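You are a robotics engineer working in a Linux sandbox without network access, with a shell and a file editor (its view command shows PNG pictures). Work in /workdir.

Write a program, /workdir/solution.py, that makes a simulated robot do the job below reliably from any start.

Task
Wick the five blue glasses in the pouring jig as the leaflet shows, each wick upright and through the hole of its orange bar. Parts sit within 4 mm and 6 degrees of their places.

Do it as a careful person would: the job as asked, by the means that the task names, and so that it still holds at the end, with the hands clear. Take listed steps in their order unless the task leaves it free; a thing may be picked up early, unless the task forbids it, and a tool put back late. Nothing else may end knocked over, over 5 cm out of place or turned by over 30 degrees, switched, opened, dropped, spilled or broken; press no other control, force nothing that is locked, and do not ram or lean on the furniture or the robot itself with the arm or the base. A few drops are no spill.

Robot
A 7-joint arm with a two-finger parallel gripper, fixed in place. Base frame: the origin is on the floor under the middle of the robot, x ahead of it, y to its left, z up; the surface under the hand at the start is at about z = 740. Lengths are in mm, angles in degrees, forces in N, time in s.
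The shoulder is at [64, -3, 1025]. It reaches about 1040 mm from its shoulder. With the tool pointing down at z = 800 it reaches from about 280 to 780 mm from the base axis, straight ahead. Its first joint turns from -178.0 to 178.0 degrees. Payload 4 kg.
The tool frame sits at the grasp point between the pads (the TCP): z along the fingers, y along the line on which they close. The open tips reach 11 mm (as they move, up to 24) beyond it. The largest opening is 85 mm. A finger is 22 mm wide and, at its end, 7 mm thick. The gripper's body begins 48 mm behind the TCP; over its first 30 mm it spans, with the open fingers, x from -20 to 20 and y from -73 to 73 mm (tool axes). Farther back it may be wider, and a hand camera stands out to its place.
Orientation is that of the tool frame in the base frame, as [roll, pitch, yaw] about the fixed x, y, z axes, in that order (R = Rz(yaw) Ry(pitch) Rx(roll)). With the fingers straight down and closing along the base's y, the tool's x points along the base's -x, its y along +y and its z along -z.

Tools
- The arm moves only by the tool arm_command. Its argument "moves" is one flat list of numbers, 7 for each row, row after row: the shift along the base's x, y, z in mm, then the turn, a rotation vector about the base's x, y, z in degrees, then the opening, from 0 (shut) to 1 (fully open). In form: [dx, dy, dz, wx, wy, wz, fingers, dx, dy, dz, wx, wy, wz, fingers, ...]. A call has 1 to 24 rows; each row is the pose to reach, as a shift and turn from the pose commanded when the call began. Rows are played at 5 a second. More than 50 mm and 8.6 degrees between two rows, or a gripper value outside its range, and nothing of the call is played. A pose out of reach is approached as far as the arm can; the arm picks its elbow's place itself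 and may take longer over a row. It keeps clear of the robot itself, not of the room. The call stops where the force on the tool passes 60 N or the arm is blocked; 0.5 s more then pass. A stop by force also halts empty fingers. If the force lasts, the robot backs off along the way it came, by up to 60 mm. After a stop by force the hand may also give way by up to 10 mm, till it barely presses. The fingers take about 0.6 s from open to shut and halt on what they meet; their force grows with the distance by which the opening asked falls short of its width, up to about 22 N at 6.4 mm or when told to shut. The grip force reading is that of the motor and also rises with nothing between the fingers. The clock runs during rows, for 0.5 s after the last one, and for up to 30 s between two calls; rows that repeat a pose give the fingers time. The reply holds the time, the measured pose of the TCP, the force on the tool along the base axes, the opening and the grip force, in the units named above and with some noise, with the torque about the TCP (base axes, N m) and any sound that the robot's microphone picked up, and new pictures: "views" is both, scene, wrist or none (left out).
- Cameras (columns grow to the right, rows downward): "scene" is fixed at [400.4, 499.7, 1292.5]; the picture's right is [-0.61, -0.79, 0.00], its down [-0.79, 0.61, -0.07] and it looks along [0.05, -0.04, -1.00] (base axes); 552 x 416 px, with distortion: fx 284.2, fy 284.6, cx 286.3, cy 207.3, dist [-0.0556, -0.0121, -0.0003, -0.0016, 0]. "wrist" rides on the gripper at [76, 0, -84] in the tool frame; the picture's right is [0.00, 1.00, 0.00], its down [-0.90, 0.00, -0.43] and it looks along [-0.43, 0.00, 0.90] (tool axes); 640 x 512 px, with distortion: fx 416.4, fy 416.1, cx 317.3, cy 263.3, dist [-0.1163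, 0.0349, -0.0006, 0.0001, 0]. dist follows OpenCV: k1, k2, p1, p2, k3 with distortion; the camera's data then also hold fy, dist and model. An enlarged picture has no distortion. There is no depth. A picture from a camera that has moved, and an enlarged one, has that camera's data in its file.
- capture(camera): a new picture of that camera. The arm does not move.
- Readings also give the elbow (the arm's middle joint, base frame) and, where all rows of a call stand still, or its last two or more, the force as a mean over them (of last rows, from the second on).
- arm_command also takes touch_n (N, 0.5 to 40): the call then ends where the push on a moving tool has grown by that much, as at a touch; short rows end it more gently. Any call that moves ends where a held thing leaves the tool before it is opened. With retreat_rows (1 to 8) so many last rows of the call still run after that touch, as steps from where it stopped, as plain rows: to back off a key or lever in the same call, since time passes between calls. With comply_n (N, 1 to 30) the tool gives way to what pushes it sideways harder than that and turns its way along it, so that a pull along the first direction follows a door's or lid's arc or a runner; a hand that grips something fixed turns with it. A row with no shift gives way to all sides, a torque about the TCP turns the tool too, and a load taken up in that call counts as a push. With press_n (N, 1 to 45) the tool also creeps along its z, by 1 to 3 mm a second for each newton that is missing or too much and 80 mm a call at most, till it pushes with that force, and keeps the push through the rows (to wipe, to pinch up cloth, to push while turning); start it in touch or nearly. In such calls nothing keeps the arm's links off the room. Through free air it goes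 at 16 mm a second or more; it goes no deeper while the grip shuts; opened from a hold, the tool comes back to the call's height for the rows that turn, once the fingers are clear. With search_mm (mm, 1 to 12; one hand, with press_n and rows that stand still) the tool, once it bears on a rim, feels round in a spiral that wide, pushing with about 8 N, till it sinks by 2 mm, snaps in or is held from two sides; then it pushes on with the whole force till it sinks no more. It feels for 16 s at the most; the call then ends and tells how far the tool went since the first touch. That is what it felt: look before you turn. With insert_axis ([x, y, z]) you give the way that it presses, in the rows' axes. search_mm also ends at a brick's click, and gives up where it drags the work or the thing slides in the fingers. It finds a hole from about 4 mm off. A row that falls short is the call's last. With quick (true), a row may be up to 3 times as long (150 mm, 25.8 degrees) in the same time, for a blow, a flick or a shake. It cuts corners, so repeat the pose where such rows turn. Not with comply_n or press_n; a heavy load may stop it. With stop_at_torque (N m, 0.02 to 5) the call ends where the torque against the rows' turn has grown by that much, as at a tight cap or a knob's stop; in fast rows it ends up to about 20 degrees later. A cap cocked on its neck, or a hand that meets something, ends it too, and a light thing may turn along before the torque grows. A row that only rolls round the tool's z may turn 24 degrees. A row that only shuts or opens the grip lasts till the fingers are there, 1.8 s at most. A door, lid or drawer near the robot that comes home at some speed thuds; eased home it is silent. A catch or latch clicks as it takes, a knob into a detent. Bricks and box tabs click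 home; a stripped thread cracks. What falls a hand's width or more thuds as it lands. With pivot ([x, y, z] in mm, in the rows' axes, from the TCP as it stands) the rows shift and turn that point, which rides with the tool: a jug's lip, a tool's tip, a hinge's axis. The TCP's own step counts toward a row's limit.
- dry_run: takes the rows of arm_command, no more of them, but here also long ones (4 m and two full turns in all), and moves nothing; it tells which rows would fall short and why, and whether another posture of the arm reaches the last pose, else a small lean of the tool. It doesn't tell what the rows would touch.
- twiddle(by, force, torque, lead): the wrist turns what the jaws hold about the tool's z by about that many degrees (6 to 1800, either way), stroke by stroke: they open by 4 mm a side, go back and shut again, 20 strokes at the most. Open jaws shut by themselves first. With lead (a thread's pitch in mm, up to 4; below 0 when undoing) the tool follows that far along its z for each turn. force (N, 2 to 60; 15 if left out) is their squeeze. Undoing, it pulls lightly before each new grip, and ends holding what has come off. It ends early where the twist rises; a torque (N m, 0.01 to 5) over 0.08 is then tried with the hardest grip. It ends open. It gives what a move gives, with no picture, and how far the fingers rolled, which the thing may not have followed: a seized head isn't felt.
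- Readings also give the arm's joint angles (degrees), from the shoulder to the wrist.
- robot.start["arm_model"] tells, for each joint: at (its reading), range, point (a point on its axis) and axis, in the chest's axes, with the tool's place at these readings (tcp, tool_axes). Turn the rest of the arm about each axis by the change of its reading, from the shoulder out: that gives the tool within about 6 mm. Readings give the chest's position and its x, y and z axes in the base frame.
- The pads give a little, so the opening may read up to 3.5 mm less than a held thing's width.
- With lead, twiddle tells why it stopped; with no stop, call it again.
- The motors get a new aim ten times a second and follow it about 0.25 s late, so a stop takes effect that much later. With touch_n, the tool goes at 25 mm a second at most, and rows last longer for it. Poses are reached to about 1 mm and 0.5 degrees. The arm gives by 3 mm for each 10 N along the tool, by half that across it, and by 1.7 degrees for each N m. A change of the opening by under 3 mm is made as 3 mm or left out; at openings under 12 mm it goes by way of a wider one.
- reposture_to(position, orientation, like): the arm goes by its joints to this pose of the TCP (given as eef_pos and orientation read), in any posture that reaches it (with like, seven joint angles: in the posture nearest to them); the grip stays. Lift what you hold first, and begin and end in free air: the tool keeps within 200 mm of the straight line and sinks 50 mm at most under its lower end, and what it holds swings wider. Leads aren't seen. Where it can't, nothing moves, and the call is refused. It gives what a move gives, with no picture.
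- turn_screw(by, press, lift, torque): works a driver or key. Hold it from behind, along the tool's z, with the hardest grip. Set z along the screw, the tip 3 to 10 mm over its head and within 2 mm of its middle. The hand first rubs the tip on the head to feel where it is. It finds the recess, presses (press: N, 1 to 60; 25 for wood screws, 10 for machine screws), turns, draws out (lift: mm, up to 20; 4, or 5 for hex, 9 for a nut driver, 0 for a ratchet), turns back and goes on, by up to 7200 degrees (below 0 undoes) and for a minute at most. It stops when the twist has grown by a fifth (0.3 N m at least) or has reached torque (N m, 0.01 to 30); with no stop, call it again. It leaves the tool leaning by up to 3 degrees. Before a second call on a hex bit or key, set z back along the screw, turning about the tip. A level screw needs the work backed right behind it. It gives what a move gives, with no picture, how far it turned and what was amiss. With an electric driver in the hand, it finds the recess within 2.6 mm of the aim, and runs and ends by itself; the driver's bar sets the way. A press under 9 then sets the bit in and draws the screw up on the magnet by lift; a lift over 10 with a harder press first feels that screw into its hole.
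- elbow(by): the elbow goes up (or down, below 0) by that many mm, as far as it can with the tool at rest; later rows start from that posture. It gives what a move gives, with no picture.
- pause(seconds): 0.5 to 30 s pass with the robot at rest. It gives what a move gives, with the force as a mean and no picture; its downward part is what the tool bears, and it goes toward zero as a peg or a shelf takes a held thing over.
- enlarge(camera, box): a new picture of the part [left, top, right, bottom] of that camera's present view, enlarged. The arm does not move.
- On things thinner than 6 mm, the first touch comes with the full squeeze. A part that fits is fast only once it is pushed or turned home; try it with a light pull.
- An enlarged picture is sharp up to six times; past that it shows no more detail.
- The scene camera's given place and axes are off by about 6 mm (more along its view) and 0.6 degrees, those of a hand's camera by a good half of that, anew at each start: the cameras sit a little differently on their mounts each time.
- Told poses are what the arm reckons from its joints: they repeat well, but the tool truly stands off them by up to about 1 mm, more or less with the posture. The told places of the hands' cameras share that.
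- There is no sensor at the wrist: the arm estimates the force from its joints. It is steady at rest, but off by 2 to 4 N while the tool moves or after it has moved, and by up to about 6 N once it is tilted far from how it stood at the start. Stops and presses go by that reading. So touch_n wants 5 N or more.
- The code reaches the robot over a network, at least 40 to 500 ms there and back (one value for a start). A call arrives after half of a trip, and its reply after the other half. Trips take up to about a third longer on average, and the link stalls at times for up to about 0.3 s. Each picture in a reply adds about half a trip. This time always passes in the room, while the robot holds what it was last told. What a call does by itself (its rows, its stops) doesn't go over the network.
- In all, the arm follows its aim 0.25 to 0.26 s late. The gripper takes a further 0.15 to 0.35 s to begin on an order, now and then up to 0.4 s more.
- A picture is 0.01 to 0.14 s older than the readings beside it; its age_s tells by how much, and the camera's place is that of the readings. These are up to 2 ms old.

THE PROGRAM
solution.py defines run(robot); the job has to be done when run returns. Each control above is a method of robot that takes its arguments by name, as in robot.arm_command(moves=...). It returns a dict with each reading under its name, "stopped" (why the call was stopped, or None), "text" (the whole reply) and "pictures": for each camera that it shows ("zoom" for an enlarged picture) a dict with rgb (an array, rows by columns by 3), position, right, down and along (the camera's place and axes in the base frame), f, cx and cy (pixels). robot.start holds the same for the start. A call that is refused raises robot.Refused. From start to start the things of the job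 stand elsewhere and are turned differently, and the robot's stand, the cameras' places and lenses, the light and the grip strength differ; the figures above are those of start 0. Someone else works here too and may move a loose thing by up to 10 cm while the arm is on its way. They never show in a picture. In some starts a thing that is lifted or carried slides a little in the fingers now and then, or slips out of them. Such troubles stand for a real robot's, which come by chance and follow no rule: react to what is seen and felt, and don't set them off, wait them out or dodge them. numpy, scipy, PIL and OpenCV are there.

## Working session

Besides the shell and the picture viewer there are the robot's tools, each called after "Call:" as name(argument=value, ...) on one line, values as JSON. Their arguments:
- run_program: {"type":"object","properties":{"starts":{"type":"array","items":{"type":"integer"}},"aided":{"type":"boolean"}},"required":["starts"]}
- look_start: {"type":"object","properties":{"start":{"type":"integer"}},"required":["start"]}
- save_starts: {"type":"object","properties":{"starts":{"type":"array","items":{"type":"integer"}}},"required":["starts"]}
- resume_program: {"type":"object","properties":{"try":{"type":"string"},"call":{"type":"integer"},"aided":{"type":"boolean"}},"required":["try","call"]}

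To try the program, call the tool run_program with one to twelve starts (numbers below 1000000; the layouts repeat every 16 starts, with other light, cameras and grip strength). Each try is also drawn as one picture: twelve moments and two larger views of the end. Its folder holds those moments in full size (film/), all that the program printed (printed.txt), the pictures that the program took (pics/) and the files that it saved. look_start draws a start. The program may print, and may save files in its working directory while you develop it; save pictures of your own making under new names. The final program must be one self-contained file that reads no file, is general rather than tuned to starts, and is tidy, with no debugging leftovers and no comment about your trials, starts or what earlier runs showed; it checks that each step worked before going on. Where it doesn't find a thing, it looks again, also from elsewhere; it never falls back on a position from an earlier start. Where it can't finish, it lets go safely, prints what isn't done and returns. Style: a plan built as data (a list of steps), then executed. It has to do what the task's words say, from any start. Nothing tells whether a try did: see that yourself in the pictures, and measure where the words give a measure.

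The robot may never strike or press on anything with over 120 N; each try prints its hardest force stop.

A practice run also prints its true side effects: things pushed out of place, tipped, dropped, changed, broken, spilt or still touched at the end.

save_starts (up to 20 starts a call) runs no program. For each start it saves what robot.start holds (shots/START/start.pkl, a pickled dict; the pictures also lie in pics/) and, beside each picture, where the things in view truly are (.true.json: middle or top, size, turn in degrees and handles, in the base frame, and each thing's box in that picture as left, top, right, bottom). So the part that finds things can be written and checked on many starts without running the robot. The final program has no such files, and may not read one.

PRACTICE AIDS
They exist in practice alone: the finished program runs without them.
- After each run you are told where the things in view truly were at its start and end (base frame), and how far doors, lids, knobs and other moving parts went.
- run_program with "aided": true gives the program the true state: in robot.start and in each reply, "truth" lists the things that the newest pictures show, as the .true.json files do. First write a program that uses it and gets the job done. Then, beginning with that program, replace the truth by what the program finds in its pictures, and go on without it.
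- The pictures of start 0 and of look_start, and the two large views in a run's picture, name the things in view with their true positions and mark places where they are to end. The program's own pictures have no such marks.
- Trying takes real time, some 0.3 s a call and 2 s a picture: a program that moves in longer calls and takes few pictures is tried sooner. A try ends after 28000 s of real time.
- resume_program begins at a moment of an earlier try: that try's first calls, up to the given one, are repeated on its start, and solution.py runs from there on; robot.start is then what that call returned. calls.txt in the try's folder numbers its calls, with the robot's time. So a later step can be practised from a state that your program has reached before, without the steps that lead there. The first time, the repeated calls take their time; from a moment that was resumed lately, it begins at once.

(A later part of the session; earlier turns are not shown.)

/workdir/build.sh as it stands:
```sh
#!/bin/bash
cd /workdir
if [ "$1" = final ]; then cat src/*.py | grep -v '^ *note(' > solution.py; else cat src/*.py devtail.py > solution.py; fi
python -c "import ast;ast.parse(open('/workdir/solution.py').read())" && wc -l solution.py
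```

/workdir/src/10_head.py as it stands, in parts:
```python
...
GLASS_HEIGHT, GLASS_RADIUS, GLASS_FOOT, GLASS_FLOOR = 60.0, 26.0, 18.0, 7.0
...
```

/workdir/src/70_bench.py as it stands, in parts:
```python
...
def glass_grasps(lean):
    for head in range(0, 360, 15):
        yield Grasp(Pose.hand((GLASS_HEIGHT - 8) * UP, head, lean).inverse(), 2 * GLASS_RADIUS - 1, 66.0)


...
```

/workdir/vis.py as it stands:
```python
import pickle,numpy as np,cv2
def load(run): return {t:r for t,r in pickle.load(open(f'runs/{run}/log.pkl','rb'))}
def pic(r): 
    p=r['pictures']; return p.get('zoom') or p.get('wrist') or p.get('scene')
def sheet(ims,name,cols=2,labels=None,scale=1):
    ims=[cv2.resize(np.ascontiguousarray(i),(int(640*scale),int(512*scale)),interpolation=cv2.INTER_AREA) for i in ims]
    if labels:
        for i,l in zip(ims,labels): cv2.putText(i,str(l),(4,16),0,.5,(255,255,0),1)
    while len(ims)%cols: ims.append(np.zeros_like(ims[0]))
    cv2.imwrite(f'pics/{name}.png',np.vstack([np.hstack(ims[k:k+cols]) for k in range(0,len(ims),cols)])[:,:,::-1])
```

```bash
cd /workdir && cat src/80_job.py src/90_run.py devtail.py dev.py
```

```text
# ---------------------------------------------------------------- the job

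SAFE_Z = TABLE_Z + 322
SURVEY = ((-280, -40), (0, -40), (300, -40), (-380, -120), (380, -120), (-170, -130), (170, -130),
          (-330, 90), (330, 90))
SHIFT_ALLOWED, TURN_ALLOWED = 3.0, 4.5


class Job:
    """The things that the plan's steps ask of the robot."""

    def __init__(self, robot):
        self.robot, self.arm = robot, Arm(robot)
        self.bench = None
        self.part = self.grasp = None

    # -------- moving

    def travel(self, goal):
        load = self.part and Part(self.part.kind, self.grasp.held)
        way = self.bench.route(self.arm.aim, goal, self.arm.opening, load)
        self.arm.go(*way, step=30.0 if load else 42.0)

    def close_up(self, view, part, slack):
        return self.arm.look_at(view, np.concatenate([part.cloud + slack * way for way in circle(4)[0]]))

    # -------- looking

    def find_jig(self):
        """Find the jig and the leaflet, and measure on the jig how the hand's camera is mounted."""
        arm = self.arm
        arm.go(Pose(at_height(arm.aim.p, max(SAFE_Z, arm.aim.p[2])), arm.aim.R))
        jig, score = seek_jig(View(self.robot.start["pictures"]["scene"], Mount()))
        sweep = [bearing(arm.aim.p) + by for by in (0, -30, 30, -60, 60, -90, -120)]
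        while True:
            if score > 0.45:
                arm.go(self.overlook(jig, 0, -40))
                views = [arm.look()]
                jig, score = seek_jig(views[0])
                if score > 0.72:
                    break
            if not sweep:
                raise Trouble("cannot find the jig")
            head = sweep.pop(0)
            arm.go(camera_aimed(at_height(600 * level(head), TABLE_Z), 430, head, 25))
            jig, score = seek_jig(arm.look())
        for along in (300, -280):
            arm.go(self.overlook(jig, along, -40))
            views.append(arm.look())
        jig = self.calibrate(views, jig)
        self.bench = Bench(jig, seek_leaflet(views, jig)[0])
        self.take_stock(views)
        for along, head in ((-130, 180), (130, 0)):
            self.travel(camera_aimed(jig.outer([along, -10, JIG_SIZE[2]]), 235, jig.yaw + head, 0))
            views.append(arm.look())
        self.bench.jig = self.calibrate(views, jig)
        note("mount", arm.mount.error.round(3).tolist(), self.bench.jig)
        self.take_stock(views)

    def calibrate(self, views, jig):
        jig, share = fit_edges(views, jig_outline, jig, [10, 10, 0.01, 0.01, 0.01, 3], [12, 6, 3, 1.5, 1],
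                               mount_spread=[3, 3, 6, 0.35, 0.35, 0.35, 0.006])
        if share < 0.6:
            raise Trouble("the jig's outline does not fit the pictures")
        return Pose.flat(at_height(jig.p, TABLE_Z), jig.yaw)

    @staticmethod
    def overlook(jig, along, back):
        return camera_aimed(jig.outer([along, back, 0]), 430, jig.yaw + 90, 25)

    def take_stock(self, views):
        """List anew the loose parts that these views show."""
        bench = self.bench
        leaflet, score = seek_leaflet(views, bench.jig)
        if score > 0.5:
            bench.leaflet = leaflet
        if bench.rack is None:
            rack, score = max((seek_rack(view) for view in views[:3]), key=lambda found: found[1])
            if score > 0.62:
                bench.rack = rack
        if bench.rack is not None:
            bench.rack, _ = fit_edges(views, rack_outline, bench.rack, STANDING, [5, 2.5, 1.5])
        bench.loose = []
        for kind in (GLASS, WICK, BAR):
            found = [sighting for view in views for sighting in self.sightings(kind, view)]
            for pose, share in sorted(found, key=lambda sighting: -sighting[1]):
                if (share > 0.45 and len(bench.parts(kind)) < COUNT
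                        and all(apart(pose.p, other.pose.p) > 0.85 * kind.size[1] for other in bench.parts(kind))):
                    bench.add(Part(kind, pose))

    def sightings(self, kind, view):
        bench = self.bench
        if kind is WICK:
            spots, radius = [] if bench.rack is None else [spot for spot in bench.pockets() if view.shows(spot, 12)], 4
        else:
            spots, radius = [at_height(spot, TABLE_Z) for spot in patches(kind, view)
                             if not behind_leaflet(view, bench.leaflet, spot)], 28
        found = [locate(kind, view, spot, radius) for spot in spots]
        return [(pose, share) for pose, share in found
                if np.any(np.abs(bench.jig.inner(pose.p)[:2]) > JIG_SIZE[:2] / 2 + 5)]

    def survey(self):
        """Look over the table from more and more places, until all the parts are accounted for."""
        views = []
        self.arm.grip(OPEN, rows=1)
        for along, back in SURVEY:
            self.travel(self.overlook(self.bench.jig, along, back))
            views.append(self.arm.look())
            if len(views) >= 3:
                self.take_stock(views)
                if self.all_known():
                    return

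    def all_known(self):
        return all(len(self.bench.parts(kind)) == COUNT for kind in (GLASS, WICK, BAR))

    def find_parts(self):
        if not self.all_known():
            self.survey()

    def sight(self, part, radius):
        """Where a part truly stands, from a close look; None if it is not about where it was."""
        view = self.close_up(self.arm.look(), part, radius + 4)
        pose, share = locate(part.kind, view, part.pose.p, radius)
        note("sight", part.kind.name, pose, share)
        if share < 0.6:
            return None
        return min(alike(part.kind, pose), key=lambda twin: abs(wrap(twin.yaw - part.pose.yaw)))

    def check_hold(self):
        """Make sure that the part is in the hand, and measure how it sits there."""
        arm, kind = self.arm, self.part.kind
        if abs(arm.width - self.grasp.width) > 4.5 or arm.width < 1.2:
            raise Trouble(f"the {kind.name} is not in the hand")
        view = self.close_up(arm.look(), Part(kind, arm.pose @ self.grasp.held), 14)
        held, share = locate_held(kind, view, arm.pose, self.grasp.held)
        note("held", kind.name, self.grasp.held.inverse() @ held, share)
        if share > 0.5:
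            self.grasp.held = held

    # -------- handling

    def fetch(self, kind, place):
        """Take the handiest loose part of this kind."""
        arm, bench = self.arm, self.bench
        for _ in range(4):
            part, grasp = bench.best_grasp([part for part in bench.loose if part.kind is kind], place, arm.aim)
            if part is None:
                self.survey()
                raise Trouble(f"no {kind.name} can be reached")
            arm.opening = grasp.opening
            self.travel(grasp.tool(part.pose).shifted(HOVER * UP))
            pose = self.sight(part, 12)
            if pose is None:
                self.survey()
                continue
            still = apart(pose.p, part.pose.p) < 6 and abs(wrap(pose.yaw - part.pose.yaw)) < 8
            part.pose = pose
            if still:
                break
        else:
            raise Trouble(f"the {kind.name} is not where it was seen")
        tool = grasp.tool(part.pose)
        arm.go(tool.shifted(HOVER * UP), settle=0)
        if arm.lower(tool, 5.0) > 2:
            raise Trouble(f"the fingers met something on the way to a {kind.name}")
        arm.grip(0 if kind is WICK else grasp.width - 10)
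        note("grip", kind.name, arm.pose, arm.width)
        if abs(arm.width - grasp.width) > 4.5 or arm.width < 1.2:
            arm.grip(grasp.opening)
            raise Trouble(f"the fingers did not close on the {kind.name}")
        bench.loose.remove(part)
        self.part, self.grasp = part, grasp
        arm.rise(HOVER)
        self.check_hold()

    def put(self, place):
        """Set the held part down at a place, let go and draw back; returns the part."""
        arm, bench, part, grasp = self.arm, self.bench, self.part, self.grasp
        cost, place = bench.best_placing(part.kind, grasp, place, bench.cloud())
        if not np.isfinite(cost):
            raise Trouble(f"there is no room to put the {part.kind.name} down")
        self.travel(grasp.tool(place).shifted(HOVER * UP))
        self.check_hold()
        tool = grasp.tool(place)
        arm.go(tool.shifted(HOVER * UP), settle=1)
        high = arm.lower(tool.shifted(8 * UP), 5.0)
        if high < 2:
            high = arm.lower(tool.shifted(-7 * UP), 1.5, near=9.5) - 7
        note("put", part.kind.name, arm.pose @ grasp.held, high)
        if high > 5:
            raise Trouble(f"the {part.kind.name} met something above its place")
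        arm.grip(grasp.opening)
        part.pose, self.part, self.grasp = place, None, None
        bench.loose.append(part)
        arm.rise(HOVER)
        return part

    def park(self):
        spot = self.bench.free_spot(self.part.kind, self.grasp)
        if spot is None:
            raise Trouble(f"there is no room to park the {self.part.kind.name}")
        self.put(spot)

    def seat(self, kind, seat):
        """Bring a part to its place at one of the jig's seats."""
        bench, place = self.bench, self.bench.place_of(kind, seat)
        while self.part is None or not self.can_place(place):
            if self.part is not None:
                self.park()
            self.fetch(kind, place)
        part = self.put(place)
        bench.loose.remove(part)
        bench.seated[kind, seat] = part
        self.inspect(kind, seat)

    def can_place(self, place):
        cost, _ = self.bench.best_placing(self.part.kind, self.grasp, place, self.bench.cloud())
        return self.grasp.fits_jig and np.isfinite(cost)

    def inspect(self, kind, seat):
        """Check that a part sits as it should; one that does not counts as loose again."""
        bench, place = self.bench, self.bench.place_of(kind, seat)
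        part = bench.seated[kind, seat]
        head = bench.jig.yaw + min((0, 180), key=lambda head: abs(wrap(bench.jig.yaw + head - self.arm.aim.hand_angles()[0])))
        self.travel(camera_aimed(bench.place_of(WICK, seat).p, 270, head, 12))
        view = self.close_up(self.arm.look(), Part(GLASS, bench.place_of(GLASS, seat)), 25)
        pose, share = locate(kind, view, place.p, 10)
        rod = fit_edges([view], rod_outline, bench.place_of(WICK, seat), [2, 2, 0.01, 1.5, 1.5, 0.01], [3, 1.2])
        note("inspect", kind.name, place.inverse() @ pose, share, place.inverse() @ rod[0], rod[1])
        if share > 0.5:
            part.pose = pose

    def recover(self):
        """Get the hand up into free air after a mishap, and find out whether it still holds its part."""
        arm = self.arm
        arm.grip(arm.opening, rows=3)
        if self.part is not None and (abs(arm.width - self.grasp.width) > 4.5 or arm.width < 1.2):
            self.part = self.grasp = None
        if arm.aim.p[2] < TABLE_Z + 160:
            arm.rise(HOVER)
        if self.part is None and self.bench is not None:
            self.survey()

    def withdraw(self):
        """End with an empty hand, well above the work."""
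        if self.part is not None:
            self.park()
        self.travel(self.overlook(self.bench.jig, 0, -100))


# ---------------------------------------------------------------- the plan

@dataclass
class Step:
    title: str
    action: Callable
    arguments: tuple = ()
    tries: int = 4


PLAN = [
    Step("find the jig", Job.find_jig, tries=2),
    Step("find the parts", Job.find_parts),
    *[Step(f"{kind.name} at seat {seat + 1}", Job.seat, (kind, seat))
      for kind in (GLASS, WICK, BAR) for seat in reversed(range(COUNT))],
    Step("take the hand away", Job.withdraw),
]


def attempt(job, step):
    for _ in range(step.tries):
        try:
            step.action(job, *step.arguments)
            return True
        except Trouble as trouble:
            print(f"{step.title}: {trouble}")
            job.recover()
    return False


def run(robot):
    job = Job(robot)
    for number, step in enumerate(PLAN):
        if not attempt(job, step):
            print("Not done:", "; ".join(step.title for step in PLAN[number:]))
            return
    print("Done.")


# ---- development log (not part of the final program)
import time as _time, json as _json, traceback as _tb
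_S = {"t": 0, "n": 0, "truth": [], "f": None}
def _fmt(a):
    if isinstance(a, Pose):
        return "[%.1f %.1f %.1f|%.1f %.1f %.1f]" % (*a.p, *Rotation.from_matrix(a.R).as_euler("xyz", degrees=True))
    return "%.2f" % a if isinstance(a, (float, np.floating)) else str(a)
def note(*a):
    if _S["f"]:
        _S["f"].write("#%d t%.0f " % (_S["n"], _S["t"]) + " ".join(map(_fmt, a)) + "\n"); _S["f"].flush()
class _Spy:
    def __init__(s, r): s.r = r; s.start = r.start; s.Refused = r.Refused; s.log = open("truth.log", "w")
    def __getattr__(s, name):
        def call(**k):
            r = getattr(s.r, name)(**k); _S["n"] += 1; _S["t"] = r.get("t", _S["t"])
            if r.get("stopped") and "as much as was asked" not in r["stopped"]: note("STOP", r["stopped"])
            extra = {q: r[q] for q in r if "sound" in q or "heard" in q}
            if extra: note("SOUND", extra)
            s.log.write(_json.dumps([_S["n"], name, _S["t"], r.get("eef_pos"), r.get("orientation"), r.get("width"), r.get("wrist_force"), r.get("joint angles"), r.get("stopped"), r.get("truth") if name in ("capture", "enlarge") else None]) + "\n"); s.log.flush()
            return r
        return call
_run, _print = run, print
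def print(*a): note("PRINT", *a); _print(*a)
def run(robot):
    _S["f"] = open("notes.txt", "w"); t = _time.time()
    try: _run(_Spy(robot))
    except Exception: note(_tb.format_exc()); raise
    finally: note("real time", _time.time() - t, "cpu", _time.process_time())
import glob,json,pickle,os,cv2,numpy as np
for f in sorted(glob.glob('/workdir/src/*.py')): exec(compile(open(f).read(),f,'exec'))
np.set_printoptions(suppress=True,precision=2,linewidth=200)
def picture(path):
    p=json.load(open(path[:-4]+'.json')); p['rgb']=cv2.imread(path)[:,:,::-1].copy(); return p
def rdir(n): return glob.glob(f'/workdir/runs/{n:03d}_*')[0]
def rpic(n,k): return picture(glob.glob(f'{rdir(n)}/pics/{k:03d}_[wz]*.png')[0])
def show(v): return np.ascontiguousarray(np.clip(v.rgb*125,0,255).astype(np.uint8))
def dots(im,v,P,col=(0,255,0),r=1):
    for q in v.project(np.asarray(P,float).reshape(-1,3)):
        if abs(q).max()<5000: cv2.circle(im,(int(round(q[0]*4)),int(round(q[1]*4))),r*4,col,-1,cv2.LINE_AA,2)
    return im
from vis import sheet
def wview(path,m,width=85):
    p=picture(path); v=View(p,m)
    c=Pose(CAMERA_AT,np.column_stack([[0,1,0],unit(np.array([-.903,0,-.43])),unit(CAMERA_LOOKS)]))
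    v.screen=(v.told@c.inverse(),hand_boxes(width)[:7]); return v
def surveyed():
    for s,e,p,R in pickle.load(open('/workdir/cal.pkl','rb')):
        d=f'runs/007_start{s}'; m=Mount(); m.error=np.r_[e,0][:7]; F=sorted(glob.glob(d+'/pics/*_wrist.png'))[1:]; wview(F[1],m)
        yield s,[wview(f,m) for f in F],Pose(p,R),json.load(open(d+'/truth.json'))
def note(*a): pass
class Run:
    def __init__(s,name):
        s.d=glob.glob(f'/workdir/runs/{name}*')[0]; s.log={r[0]:r for r in map(json.loads,open(s.d+'/truth.log'))}
        F=sorted((int(os.path.basename(f).split('_')[0]),f) for f in glob.glob(s.d+'/pics/*.png'))
        s.files=dict(zip([k for k,r in s.log.items() if r[1] in('capture','enlarge')],[f for k,f in F if k>0]))
        s.mount=Mount(); s.view(min(k for k in s.files if k>0))
        for l in open(s.d+'/notes.txt'):
            if ' mount ' in l: s.mount.error=np.r_[eval(l.split(' mount ')[1].split(']')[0]+']'),0][:7]
    def row(s,n):
        while s.log[n][3] is None: n-=1
        return s.log[n]
    def tool(s,n): r=s.row(n); return Pose(np.array(r[3]),turn('xyz',r[4]))
    def view(s,n): return View({**picture(s.files[n]),'position':s.tool(n).outer(CAMERA_AT)},s.mount,(s.tool(n),hand_boxes(s.row(n)[5])[:7]))
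    def truth(s,n,name,near):
        return min([t for t in s.log[n][9] if name in t['name']],key=lambda t:np.linalg.norm(np.array(t['centre'])-near))
def overlay(v,outline,pose,col=(255,255,0),im=None):
    im=show(v) if im is None else im
    for g in outline(v,pose): 
        P=pose.outer(g[1]); dots(im,v,P[v.unscreened(P)],col)
    return im
```

View /workdir/start0/pics/000_scene.png

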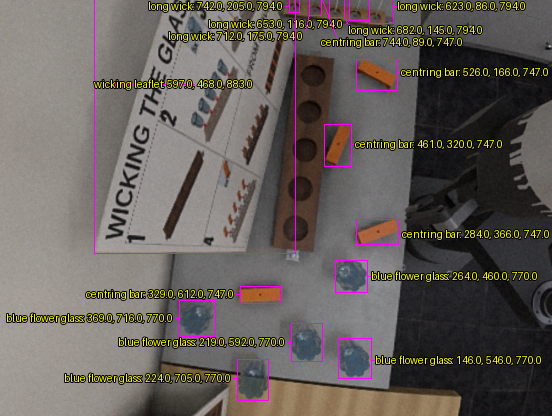

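```bash
cd /workdir && ls runs runs/008* | head -40; ls pics | head -50; cat runs/008*/notes.txt | cut -c1-200 | head -70; cat vis.py
```

```text
runs:
002_start1
003_start0
004_start0
005_start2
006_start2
007_start0
007_start1
007_start13
007_start15
007_start3
007_start5
007_start8
007_start9
008_start2

runs/008_start2:
calls.txt
film
film.png
notes.txt
pics
printed.txt
solution.py
truth.log
a.png
b.png
lay.png
leaf.png
leaf1.png
scenes0.png
scenes1.png
#16 t50 sight glass [168.7 504.0 740.0|0.0 0.0 14.7] 0.74
#19 t59 grip glass [168.9 503.8 792.2|-179.9 0.1 -45.6] 48.70
#22 t62 held glass [-6.6 12.7 -1.3|12.1 5.5 1.4] 0.67
#26 t71 held glass [-4.4 16.6 4.5|19.2 6.3 9.4] 0.54
#29 t80 put glass [598.3 269.9 754.3|0.1 0.2 179.8] 8.15
#29 t80 PRINT glass at seat 5: the glass met something above its place
#35 t93 held glass [-2.9 -3.5 -10.0|-4.6 -2.1 -8.3] 0.76
#38 t103 put glass [598.5 272.3 746.1|-0.1 -0.3 0.1] -0.13
#43 t111 inspect glass [-8.1 -0.3 0.0|0.0 0.0 58.8] 0.53 [-1.6 -1.6 7.0|-1.0 -1.5 0.0] 0.71
#46 t117 sight glass [290.2 523.7 740.0|0.0 0.0 33.4] 0.70
#49 t126 grip glass [290.1 523.3 792.4|-179.7 0.0 -41.7] 49.60
#52 t129 held glass [-5.1 11.5 -0.0|12.9 5.3 2.9] 0.68
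#55 t135 held glass [-5.9 17.5 1.9|21.5 7.5 -7.5] 0.62
#58 t145 put glass [544.6 325.5 753.7|0.4 0.1 -0.2] 7.54
#58 t145 PRINT glass at seat 4: the glass met something above its place
#63 t151 held glass [-0.7 9.8 -4.7|7.7 0.1 2.5] 0.70
#67 t163 put glass [545.4 324.2 748.7|-0.3 -0.0 0.0] 2.46
#72 t171 inspect glass [-3.8 8.4 -0.0|0.0 -0.0 45.6] 0.43 [-0.3 -2.7 7.0|-0.7 -0.3 0.0] 0.86
#76 t179 sight glass [339.4 652.5 740.0|-0.0 0.0 4.6] 0.71
#79 t188 grip glass [340.2 651.8 792.3|-179.9 -9.9 19.4] 50.70
#82 t191 held glass [-0.8 -1.6 2.0|-0.9 1.0 1.1] 1.00
#86 t200 held glass [-0.8 0.6 0.1|-0.0 0.3 -0.3] 1.00
#89 t210 put glass [493.6 376.4 748.5|0.0 0.6 134.8] 2.32
#94 t217 inspect glass [1.2 -1.3 0.0|-0.0 -0.0 44.9] 0.81 [0.0 0.0 7.0|0.0 0.0 0.0] 0.00
#97 t223 sight glass [244.2 686.9 740.0|-0.0 0.0 31.5] 0.78
#100 t232 grip glass [243.9 686.3 792.1|179.9 -10.5 76.7] 48.40
#103 t235 held glass [-0.7 0.2 3.1|-0.6 2.2 -0.3] 1.00
#107 t243 held glass [1.6 0.9 -0.0|-0.3 -1.0 0.3] 1.00
#111 t254 put glass [438.8 430.2 749.1|0.0 -0.2 -90.0] 2.93
#116 t262 inspect glass [-0.1 0.3 0.0|0.0 0.0 44.9] 0.71 [0.0 0.0 7.0|0.0 0.0 0.0] 0.00
#119 t268 sight glass [313.0 752.5 740.0|-0.0 -0.0 42.6] 0.85
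#122 t277 grip glass [313.2 752.6 792.3|-180.0 30.0 -77.2] 49.30
#125 t280 held glass [6.5 -22.9 -3.1|-12.7 -6.8 -12.6] 0.52
#129 t292 held glass [-5.2 -1.8 -3.3|3.4 6.3 -17.2] 0.53
#133 t304 put glass [386.4 483.1 751.1|0.0 -0.1 -135.0] 4.88
#138 t313 inspect glass [-5.1 5.3 -0.0|0.0 0.0 64.8] 0.34 [-0.3 -3.4 7.0|-0.9 -0.3 0.0] 0.89
#141 t320 sight wick [623.8 84.1 744.0|0.0 -0.0 -0.0] 0.97
#144 t329 grip wick [623.4 83.8 829.6|180.0 0.0 45.0] 2.50
#147 t332 held wick [1.2 -0.5 2.4|0.5 -0.2 0.0] 0.80
#151 t340 held wick [-1.0 0.2 -0.6|0.1 -0.1 -0.0] 0.95
#154 t347 put wick [598.1 272.3 806.0|0.2 -0.1 89.9] 44.81
#154 t347 PRINT wick at seat 5: the wick met something above its place
#159 t354 held wick [0.2 0.2 -0.3|0.2 -0.1 -0.0] 0.95
#162 t361 put wick [598.7 271.4 805.0|-0.2 -0.2 89.9] 43.77
#162 t361 PRINT wick at seat 5: the wick met something above its place
#167 t368 held wick [-0.1 0.5 0.7|-0.3 -0.1 -0.0] 0.95
#170 t375 put wick [597.8 270.7 805.0|-0.2 0.2 90.4] 43.76
#170 t375 PRINT wick at seat 5: the wick met something above its place
#175 t382 held wick [-0.0 -0.1 -0.2|0.0 -0.2 -0.0] 0.93
#178 t389 put wick [598.5 271.8 804.4|0.1 -0.1 104.8] 43.23
#178 t389 PRINT wick at seat 5: the wick met something above its place
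#180 t393 PRINT Not done: wick at seat 5; wick at seat 4; wick at seat 3; wick at seat 2; wick at seat 1; bar at seat 5; bar at seat 4; bar at seat 3; bar at seat 2; bar at seat 1; take the hand away
#180 t393 real time 302.77 cpu 28.18
 mount [-1.8388610754639139, -2.169617145512129, -1.951835045290329, -0.00789421572500474, 0.1287370376274234, -0.25423710694193935, -0.0040325397751028915]
import pickle,numpy as np,cv2
def load(run): return {t:r for t,r in pickle.load(open(f'runs/{run}/log.pkl','rb'))}
def pic(r): 
    p=r['pictures']; return p.get('zoom') or p.get('wrist') or p.get('scene')
def sheet(ims,name,cols=2,labels=None,scale=1):
    ims=[cv2.resize(np.ascontiguousarray(i),(int(640*scale),int(512*scale)),interpolation=cv2.INTER_AREA) for i in ims]
    if labels:
        for i,l in zip(ims,labels): cv2.putText(i,str(l),(4,16),0,.5,(255,255,0),1)
    while len(ims)%cols: ims.append(np.zeros_like(ims[0]))
    cv2.imwrite(f'pics/{name}.png',np.vstack([np.hstack(ims[k:k+cols]) for k in range(0,len(ims),cols)])[:,:,::-1])
```

View /workdir/pics/leaf.png

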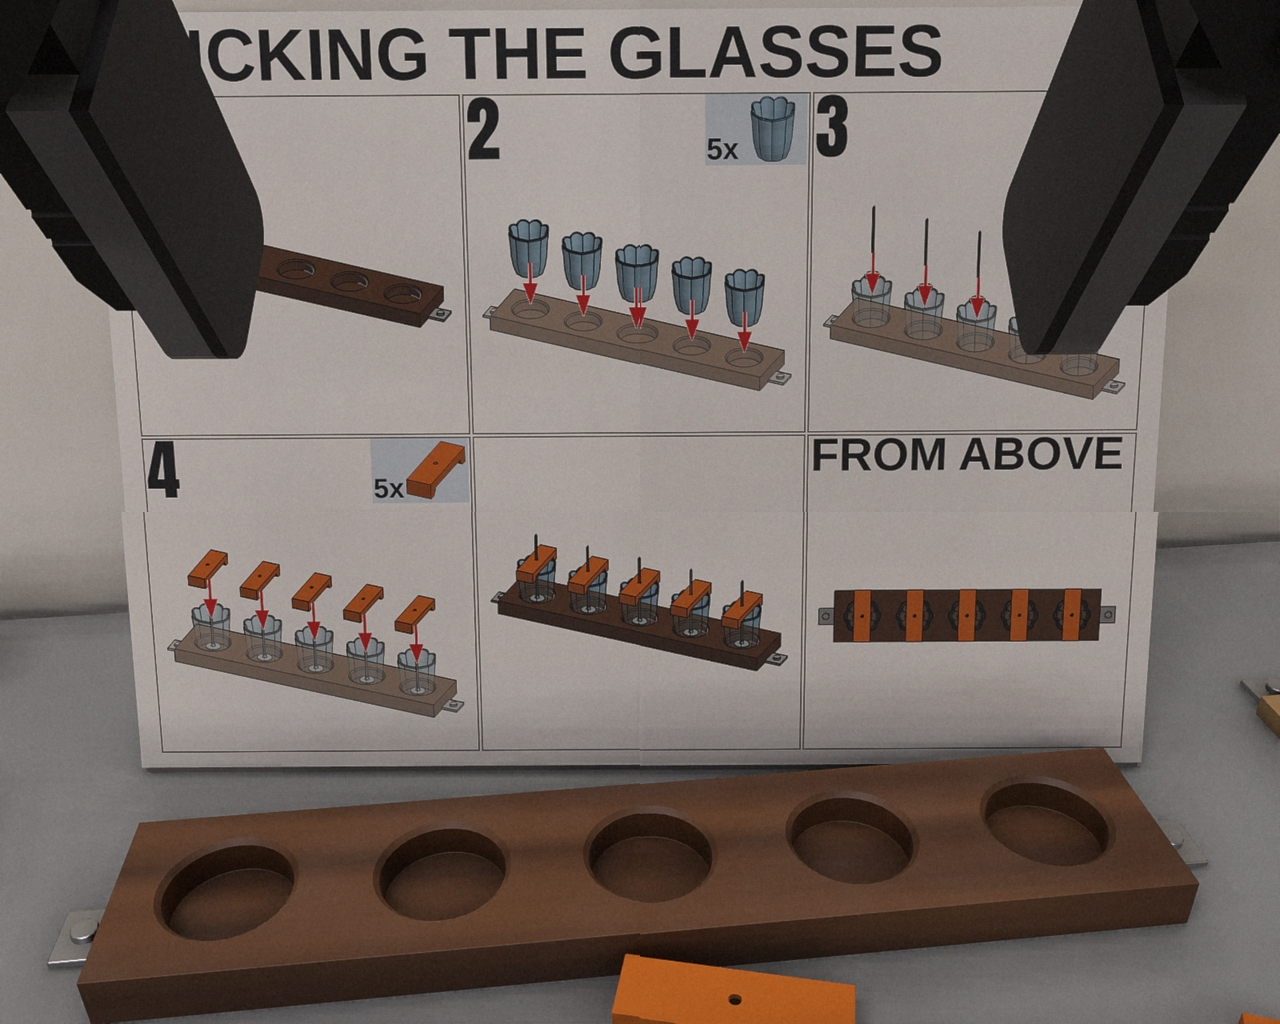

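```bash
cd /workdir && python - <<'E'
import re
p='src/80_job.py'; s=open(p).read()
s=s.replace("""        if share > 0.5:
            self.grasp.held = held""","""        if share > 0.8:
            self.grasp.held = held""")
s=s.replace("(share > 0.45 and len","(share > 0.5 and len")
open(p,'w').write(s)
p='src/70_bench.py'; s=open(p).read()
s=s.replace("2 * GLASS_RADIUS - 1, 66.0)","2 * GLASS_RADIUS - 1.5, 66.0,\n                    1.0 * (lean > 10))")
open(p,'w').write(s)
E
./build.sh
```

```text
1309 solution.py
```

Call:
run_program(starts=[2,5], aided=true)

```text
start 2: the program ran to its end; ended at 715 s after 323 calls; force stops 0; side effects: wicking bar4 is still touched; picture: runs/011_start2/film.png
truly, at the start (base frame, mm): blue flower glass middle [289.0, 524.0, 770.0], turned -12.0 degrees; long wick middle [623.0, 86.0, 794.0], turned -45.0 degrees; centring bar middle [283.0, 421.0, 747.0], turned 44.0 degrees; blue flower glass middle [313.0, 752.0, 770.0], turned 178.0 degrees; long wick middle [653.0, 115.0, 794.0], turned -45.0 degrees; centring bar middle [437.0, 287.0, 747.0], turned 173.0 degrees; blue flower glass middle [339.0, 653.0, 770.0], turned 5.0 degrees; long wick middle [682.0, 145.0, 794.0], turned -45.0 degrees; centring bar middle [519.0, 181.0, 747.0], turned -20.0 degrees; blue flower glass middle [243.0, 688.0, 770.0], turned -103.0 degrees; long wick middle [712.0, 175.0, 794.0], turned -45.0 degrees; centring bar middle [558.0, 44.0, 747.0], turned -125.0 degrees; blue flower glass middle [168.0, 505.0, 770.0], turned 60.0 degrees; long wick middle [742.0, 204.0, 794.0], turned -45.0 degrees; centring bar middle [724.0, 257.0, 747.0], turned 121.0 degrees; wicking leaflet middle [594.0, 493.0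, 883.0], turned -47.0 degrees
truly, at the end (base frame, mm): blue flower glass middle [543.0, 325.0, 776.0], turned 0.0 degrees; centring bar middle [545.0, 325.0, 807.0], turned -45.0 degrees; blue flower glass middle [386.0, 484.0, 776.0], turned 46.0 degrees; centring bar middle [438.0, 432.0, 807.0], turned 135.0 degrees; blue flower glass middle [490.0, 379.0, 776.0], turned 45.0 degrees; centring bar middle [597.0, 272.0, 807.0], turned -45.0 degrees; blue flower glass middle [440.0, 430.0, 776.0], turned 135.0 degrees; centring bar middle [491.0, 378.0, 807.0], turned 135.0 degrees; blue flower glass middle [597.0, 273.0, 776.0], turned -135.0 degrees; centring bar middle [724.0, 258.0, 847.0], turned 121.0 degrees; wicking leaflet middle [594.0, 493.0, 883.0], turned -47.0 degrees
bar at seat 1: found no clear path
bar at seat 1: found no clear path
bar at seat 1: found no clear path
bar at seat 1: found no clear path
Not done: bar at seat 1; take the hand away

start 5: the program ran to its end; ended at 632 s after 340 calls; force stops 0; side effects: none; picture: runs/011_start5/film.png
truly, at the start (base frame, mm): blue flower glass middle [482.0, 98.0, 770.0], turned -131.0 degrees; long wick middle [501.0, -430.0, 794.0], turned -90.0 degrees; centring bar middle [509.0, 26.0, 747.0], turned -78.0 degrees; blue flower glass middle [565.0, 248.0, 770.0], turned 5.0 degrees; centring bar middle [530.0, -57.0, 747.0], turned 148.0 degrees; blue flower glass middle [614.0, 165.0, 770.0], turned 36.0 degrees; centring bar middle [524.0, -173.0, 747.0], turned 156.0 degrees; blue flower glass middle [726.0, 110.0, 770.0], turned -84.0 degrees; centring bar middle [440.0, -200.0, 747.0], turned 126.0 degrees; blue flower glass middle [777.0,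 200.0, 770.0], turned -54.0 degrees; centring bar middle [497.0, -340.0, 747.0], turned 133.0 degrees; sealed scent vial middle [480.0, 420.0, 771.0], turned -90.0 degrees; matchbox middle [390.0, 410.0, 758.0], turned -90.0 degrees; candle tin middle [430.0, 500.0, 760.0], turned -90.0 degrees; votive cup middle [525.0, 500.0, 757.0], turned -90.0 degrees; tin lid middle [335.0, 500.0, 746.0], turned -90.0 degrees
truly, at the end (base frame, mm): blue flower glass middle [613.0, -281.0, 776.0], turned -180.0 degrees; long wick middle [615.0, -280.0, 803.0], turned -60.0 degrees; centring bar middle [615.0, -129.0, 807.0], turned -90.0 degrees; blue flower glass middle [615.0, -129.0, 776.0], turned -180.0 degrees; long wick middle [615.0, -205.0, 803.0], turned -65.0 degrees; centring bar middle [615.0, -56.0, 807.0], turned 90.0 degrees; blue flower glass middle [614.0, -206.0, 776.0], turned 0.0 degrees; long wick middle [614.0, -130.0, 803.0], turned 165.0 degrees; centring bar middle [615.0, 20.0, 807.0], turned 91.0 degrees; blue flower glass middle [616.0, -56.0, 776.0], turned -94.0 degrees; long wick middle [615.0, -55.0, 803.0], turned 48.0 degrees; centring bar middle [614.0, -280.0, 807.0], turned 90.0 degrees; blue flower glass middle [615.0, 21.0, 776.0], turned -135.0 degrees; long wick middle [615.0, 19.0, 803.0], turned -155.0 degrees; centring bar middle [615.0, -205.0, 807.0], turned 90.0 degrees; wicking leaflet middle [745.0, -157.0, 883.0], turned -90.0 degrees
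bar at seat 2: the fingers did not close on the bar
Done.
```

```bash
cd /workdir && ls runs && cut -c1-170 runs/011_start5/notes.txt
```

```text
002_start1
003_start0
004_start0
005_start2
006_start2
007_start0
007_start1
007_start13
007_start15
007_start3
007_start5
007_start8
007_start9
008_start2
011_start2
011_start5
#13 t37 mount [1.258, 1.821, 0.86, 0.33, -0.234, -0.312, -0.004] [614.6 -130.3 740.0|0.0 0.0 -90.0]
#16 t50 sight glass [481.5 98.1 740.0|-0.0 0.0 4.2] 0.98
#19 t57 grip glass [481.7 98.2 791.8|-180.0 0.0 -85.9] 50.40
#22 t60 held glass [-0.3 1.5 -0.6|1.3 0.1 2.5] 0.96
#25 t65 held glass [-4.1 0.4 -0.2|0.6 4.0 5.8] 0.93
#28 t72 put glass [614.6 -280.3 745.8|0.1 0.3 -44.9] -0.44
#33 t80 inspect glass [0.7 -1.6 0.0|0.0 -0.0 90.2] 0.99 [0.6 -0.9 7.0|-0.1 0.5 -0.0] 0.32
#36 t85 sight glass [614.2 165.2 740.0|0.0 0.0 35.7] 1.00
#39 t93 grip glass [614.0 165.3 792.3|-179.5 0.1 -99.4] 49.90
#42 t95 held glass [0.2 0.9 -0.8|0.7 -0.1 0.2] 0.93
#45 t100 held glass [0.4 0.3 -0.3|0.2 -0.2 -0.1] 0.93
#48 t108 put glass [614.5 -205.5 745.5|-0.3 -0.2 -0.2] -0.72
#53 t115 inspect glass [1.3 -1.4 -0.0|-0.0 0.0 90.1] 0.99 [0.6 0.5 7.0|-0.6 0.4 -0.0] 0.39
#56 t120 sight glass [564.4 247.2 740.0|-0.0 -0.0 5.3] 0.98
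#59 t127 grip glass [564.2 246.9 792.3|180.0 0.1 -84.8] 50.90
#62 t130 held glass [-0.4 1.8 -0.8|1.1 0.3 0.2] 0.87
#66 t137 held glass [0.7 -0.2 -0.1|-0.3 -0.5 -0.2] 0.91
#69 t145 put glass [614.9 -130.2 745.7|-0.1 -0.1 -179.9] -0.46
#74 t151 inspect glass [-1.1 0.6 0.0|0.0 -0.0 90.1] 0.98 [0.1 0.1 7.0|1.0 -0.0 -0.0] 0.43
#77 t157 sight glass [725.4 109.9 740.0|-0.0 0.0 5.6] 0.94
#80 t164 grip glass [725.4 110.5 792.1|179.7 20.0 110.5] 50.90
#83 t167 held glass [0.2 -1.4 0.1|-0.5 -0.1 0.4] 0.85
#86 t172 held glass [-2.0 2.0 1.2|2.0 0.3 4.1] 0.87
#89 t179 put glass [614.7 -55.8 747.6|-0.2 -0.1 0.0] 1.40
#94 t186 inspect glass [1.0 1.3 0.0|-0.0 -0.0 130.8] 0.99 [-0.8 -0.4 7.0|0.5 -0.6 -0.0] 0.54
#97 t192 sight glass [776.4 199.7 740.0|0.0 0.0 36.3] 0.95
#100 t199 grip glass [775.8 200.0 792.3|179.9 9.8 171.0] 50.40
#103 t202 held glass [1.6 -2.1 -0.9|-0.7 -0.5 0.2] 0.86
#106 t207 held glass [0.0 -0.2 0.4|-0.2 -0.2 0.0] 0.87
#109 t214 put glass [614.4 20.3 745.8|0.1 0.0 -44.9] -0.36
#114 t221 inspect glass [-1.4 0.1 0.0|-0.0 -0.0 89.7] 0.99 [-0.2 0.1 7.0|0.2 -0.2 -0.0] 0.00
#117 t227 sight wick [500.8 -430.4 744.0|-0.0 -0.0 -0.0] 0.97
#120 t234 grip wick [501.0 -431.0 829.8|-179.8 -0.1 -0.3] 2.40
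#123 t236 held wick [0.0 -0.1 0.3|-0.1 0.1 -0.0] 0.97
#126 t241 held wick [-0.1 0.3 0.4|0.1 0.0 0.0] 0.97
#129 t249 put wick [614.8 -280.0 753.4|0.4 -0.3 29.5] 0.16
#134 t257 inspect wick [-0.1 0.1 0.0|-0.0 -0.0 90.0] 0.93 [1.7 -0.0 0.0|-0.1 1.4 -0.0] 0.93
#137 t262 sight wick [542.8 -430.6 744.0|-0.0 0.0 -0.0] 0.97
#140 t269 grip wick [542.9 -430.5 830.1|179.9 0.1 0.2] 2.40
#143 t272 held wick [0.1 -0.0 0.2|0.1 0.3 0.0] 0.97
#147 t278 held wick [0.1 -0.0 0.3|-0.0 -0.2 -0.0] 0.97
#150 t286 put wick [615.1 -205.5 753.3|-0.1 0.3 59.9] 0.11
#155 t293 inspect wick [0.2 0.1 0.0|-0.0 -0.0 90.0] 0.95 [2.0 -0.1 0.0|-0.1 1.6 -0.0] 0.96
#158 t299 sight wick [584.6 -430.6 744.0|0.0 0.0 -0.0] 0.95
#161 t306 grip wick [583.9 -430.2 829.7|179.9 -10.1 0.0] 2.40
#164 t308 held wick [0.9 -0.5 0.9|0.1 0.5 -0.0] 0.94
#168 t316 held wick [0.2 -0.2 -0.4|-0.2 -0.3 -0.0] 0.97
#171 t323 put wick [614.0 -130.5 753.2|-0.3 -0.1 -89.8] -0.02
#176 t330 inspect wick [0.2 -0.9 0.0|0.0 -0.0 90.0] 0.97 [-1.5 -1.1 0.0|-0.2 -1.2 0.0] 0.96
#179 t335 sight wick [626.4 -430.4 744.0|-0.0 0.0 0.0] 0.95
#182 t342 grip wick [625.9 -430.1 829.6|-179.8 -9.8 -14.8] 2.40
#185 t345 held wick [1.1 -1.0 1.2|0.2 0.4 0.0] 0.95
#189 t353 held wick [0.3 0.4 -0.7|0.1 -0.4 0.0] 0.93
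#192 t361 put wick [614.5 -55.5 753.2|0.3 0.0 150.0] -0.04
#197 t368 inspect wick [0.2 0.2 0.0|-0.0 -0.0 90.0] 0.90 [1.8 0.2 0.0|-0.0 1.5 -0.0] 0.93
#202 t379 sight wick [668.4 -430.1 744.0|0.0 0.0 6.8] 0.95
#205 t386 grip wick [667.3 -429.9 829.7|179.6 20.0 171.9] 2.40
#208 t389 held wick [1.4 -0.4 -0.7|-0.1 -0.1 0.0] 0.95
#213 t402 held wick [-1.1 0.0 1.1|-0.8 -2.5 0.0] 0.97
#216 t409 put wick [614.6 19.6 753.7|0.3 -0.2 -75.1] 0.49
#221 t416 inspect wick [0.7 0.1 0.0|-0.0 -0.0 90.0] 0.95 [2.0 0.0 0.0|-0.0 1.6 -0.0] 1.00
#224 t422 sight bar [440.1 -200.0 740.0|0.0 -0.0 35.9] 1.00
#227 t430 grip bar [439.7 -199.6 756.9|179.9 0.1 126.0] 76.00
#230 t433 held bar [-0.0 -1.0 -1.0|3.3 0.2 -0.3] 0.98
#233 t439 held bar [0.1 -0.1 0.0|-0.2 0.0 0.0] 0.99
#236 t446 put bar [614.3 -280.4 798.9|-0.1 0.2 0.3] -1.27
#241 t453 inspect bar [-0.4 0.7 -0.0|-0.0 -0.0 0.1] 0.96 [-0.4 -1.7 -47.0|-0.0 1.4 -90.0] 0.93
#245 t462 sight bar [497.3 -340.4 740.0|-0.0 0.0 42.4] 1.00
#248 t469 grip bar [497.0 -339.7 756.9|180.0 -0.2 -47.6] 76.00
#251 t472 held bar [-0.2 -0.5 -0.9|-3.7 -0.2 -0.3] 1.00
#254 t476 held bar [-0.1 0.0 -0.2|0.4 0.0 0.0] 0.94
#257 t484 put bar [614.6 -205.6 799.2|-0.2 0.0 -0.4] -0.96
#262 t490 inspect bar [0.1 -0.9 -0.0|0.0 0.0 -0.2] 0.96 [-0.4 1.7 -47.0|-0.2 -1.4 -90.0] 0.86
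#265 t496 sight bar [508.9 25.4 740.0|0.0 -0.0 12.4] 0.76
#268 t503 grip bar [508.2 28.3 759.2|-180.0 -19.8 -77.3] 76.00
#271 t506 held bar [-0.1 -0.6 -0.8|0.0 0.1 -0.3] 1.00
#274 t511 held bar [-0.0 -0.0 0.1|-0.2 0.0 0.0] 0.98
#277 t519 put bar [614.5 -129.6 798.0|0.2 0.1 0.2] -2.20
#282 t525 inspect bar [-0.3 -0.0 -0.0|0.0 0.0 0.2] 0.96 [-0.9 1.6 -47.0|-0.1 -1.3 -90.0] 0.93
#285 t531 sight bar [529.7 -57.2 740.0|-0.0 0.0 57.5] 1.00
#288 t538 grip bar [529.7 -56.9 757.3|180.0 -0.3 -32.5] 66.50
#289 t540 PRINT bar at seat 2: the fingers did not close on the bar
#301 t563 sight bar [483.2 10.8 740.0|-0.0 0.0 54.7] 1.00
#304 t571 grip bar [482.9 10.6 756.8|180.0 -0.2 -35.1] 76.00
#307 t573 held bar [-0.2 -0.5 -0.6|-3.8 0.3 0.1] 1.00
#310 t578 held bar [0.0 0.1 -0.3|0.3 -0.4 -0.4] 1.00
#313 t586 put bar [614.7 -56.1 799.1|-0.3 -0.2 -0.3] -1.10
#318 t592 inspect bar [0.1 -0.9 -0.0|0.0 0.0 -0.0] 0.96 [-0.4 1.8 -47.0|-0.3 -1.5 -90.0] 0.96
#321 t597 sight bar [524.3 -173.6 740.0|0.0 0.0 66.3] 1.00
#324 t604 grip bar [523.4 -172.3 757.9|179.8 -10.0 -23.5] 76.00
#327 t607 held bar [-0.2 -0.3 -0.8|-3.7 -0.1 0.0] 0.99
#331 t613 held bar [0.1 -0.1 -0.3|0.1 -0.3 -0.3] 1.00
#334 t621 put bar [614.7 20.4 798.3|0.3 0.0 0.2] -1.92
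#339 t627 inspect bar [-0.4 -0.4 -0.0|0.0 0.0 0.5] 0.96 [-0.4 1.5 -47.0|-0.1 -1.2 -90.0] 0.89
#340 t632 PRINT Done.
#340 t632 real time 538.54 cpu 51.23
```

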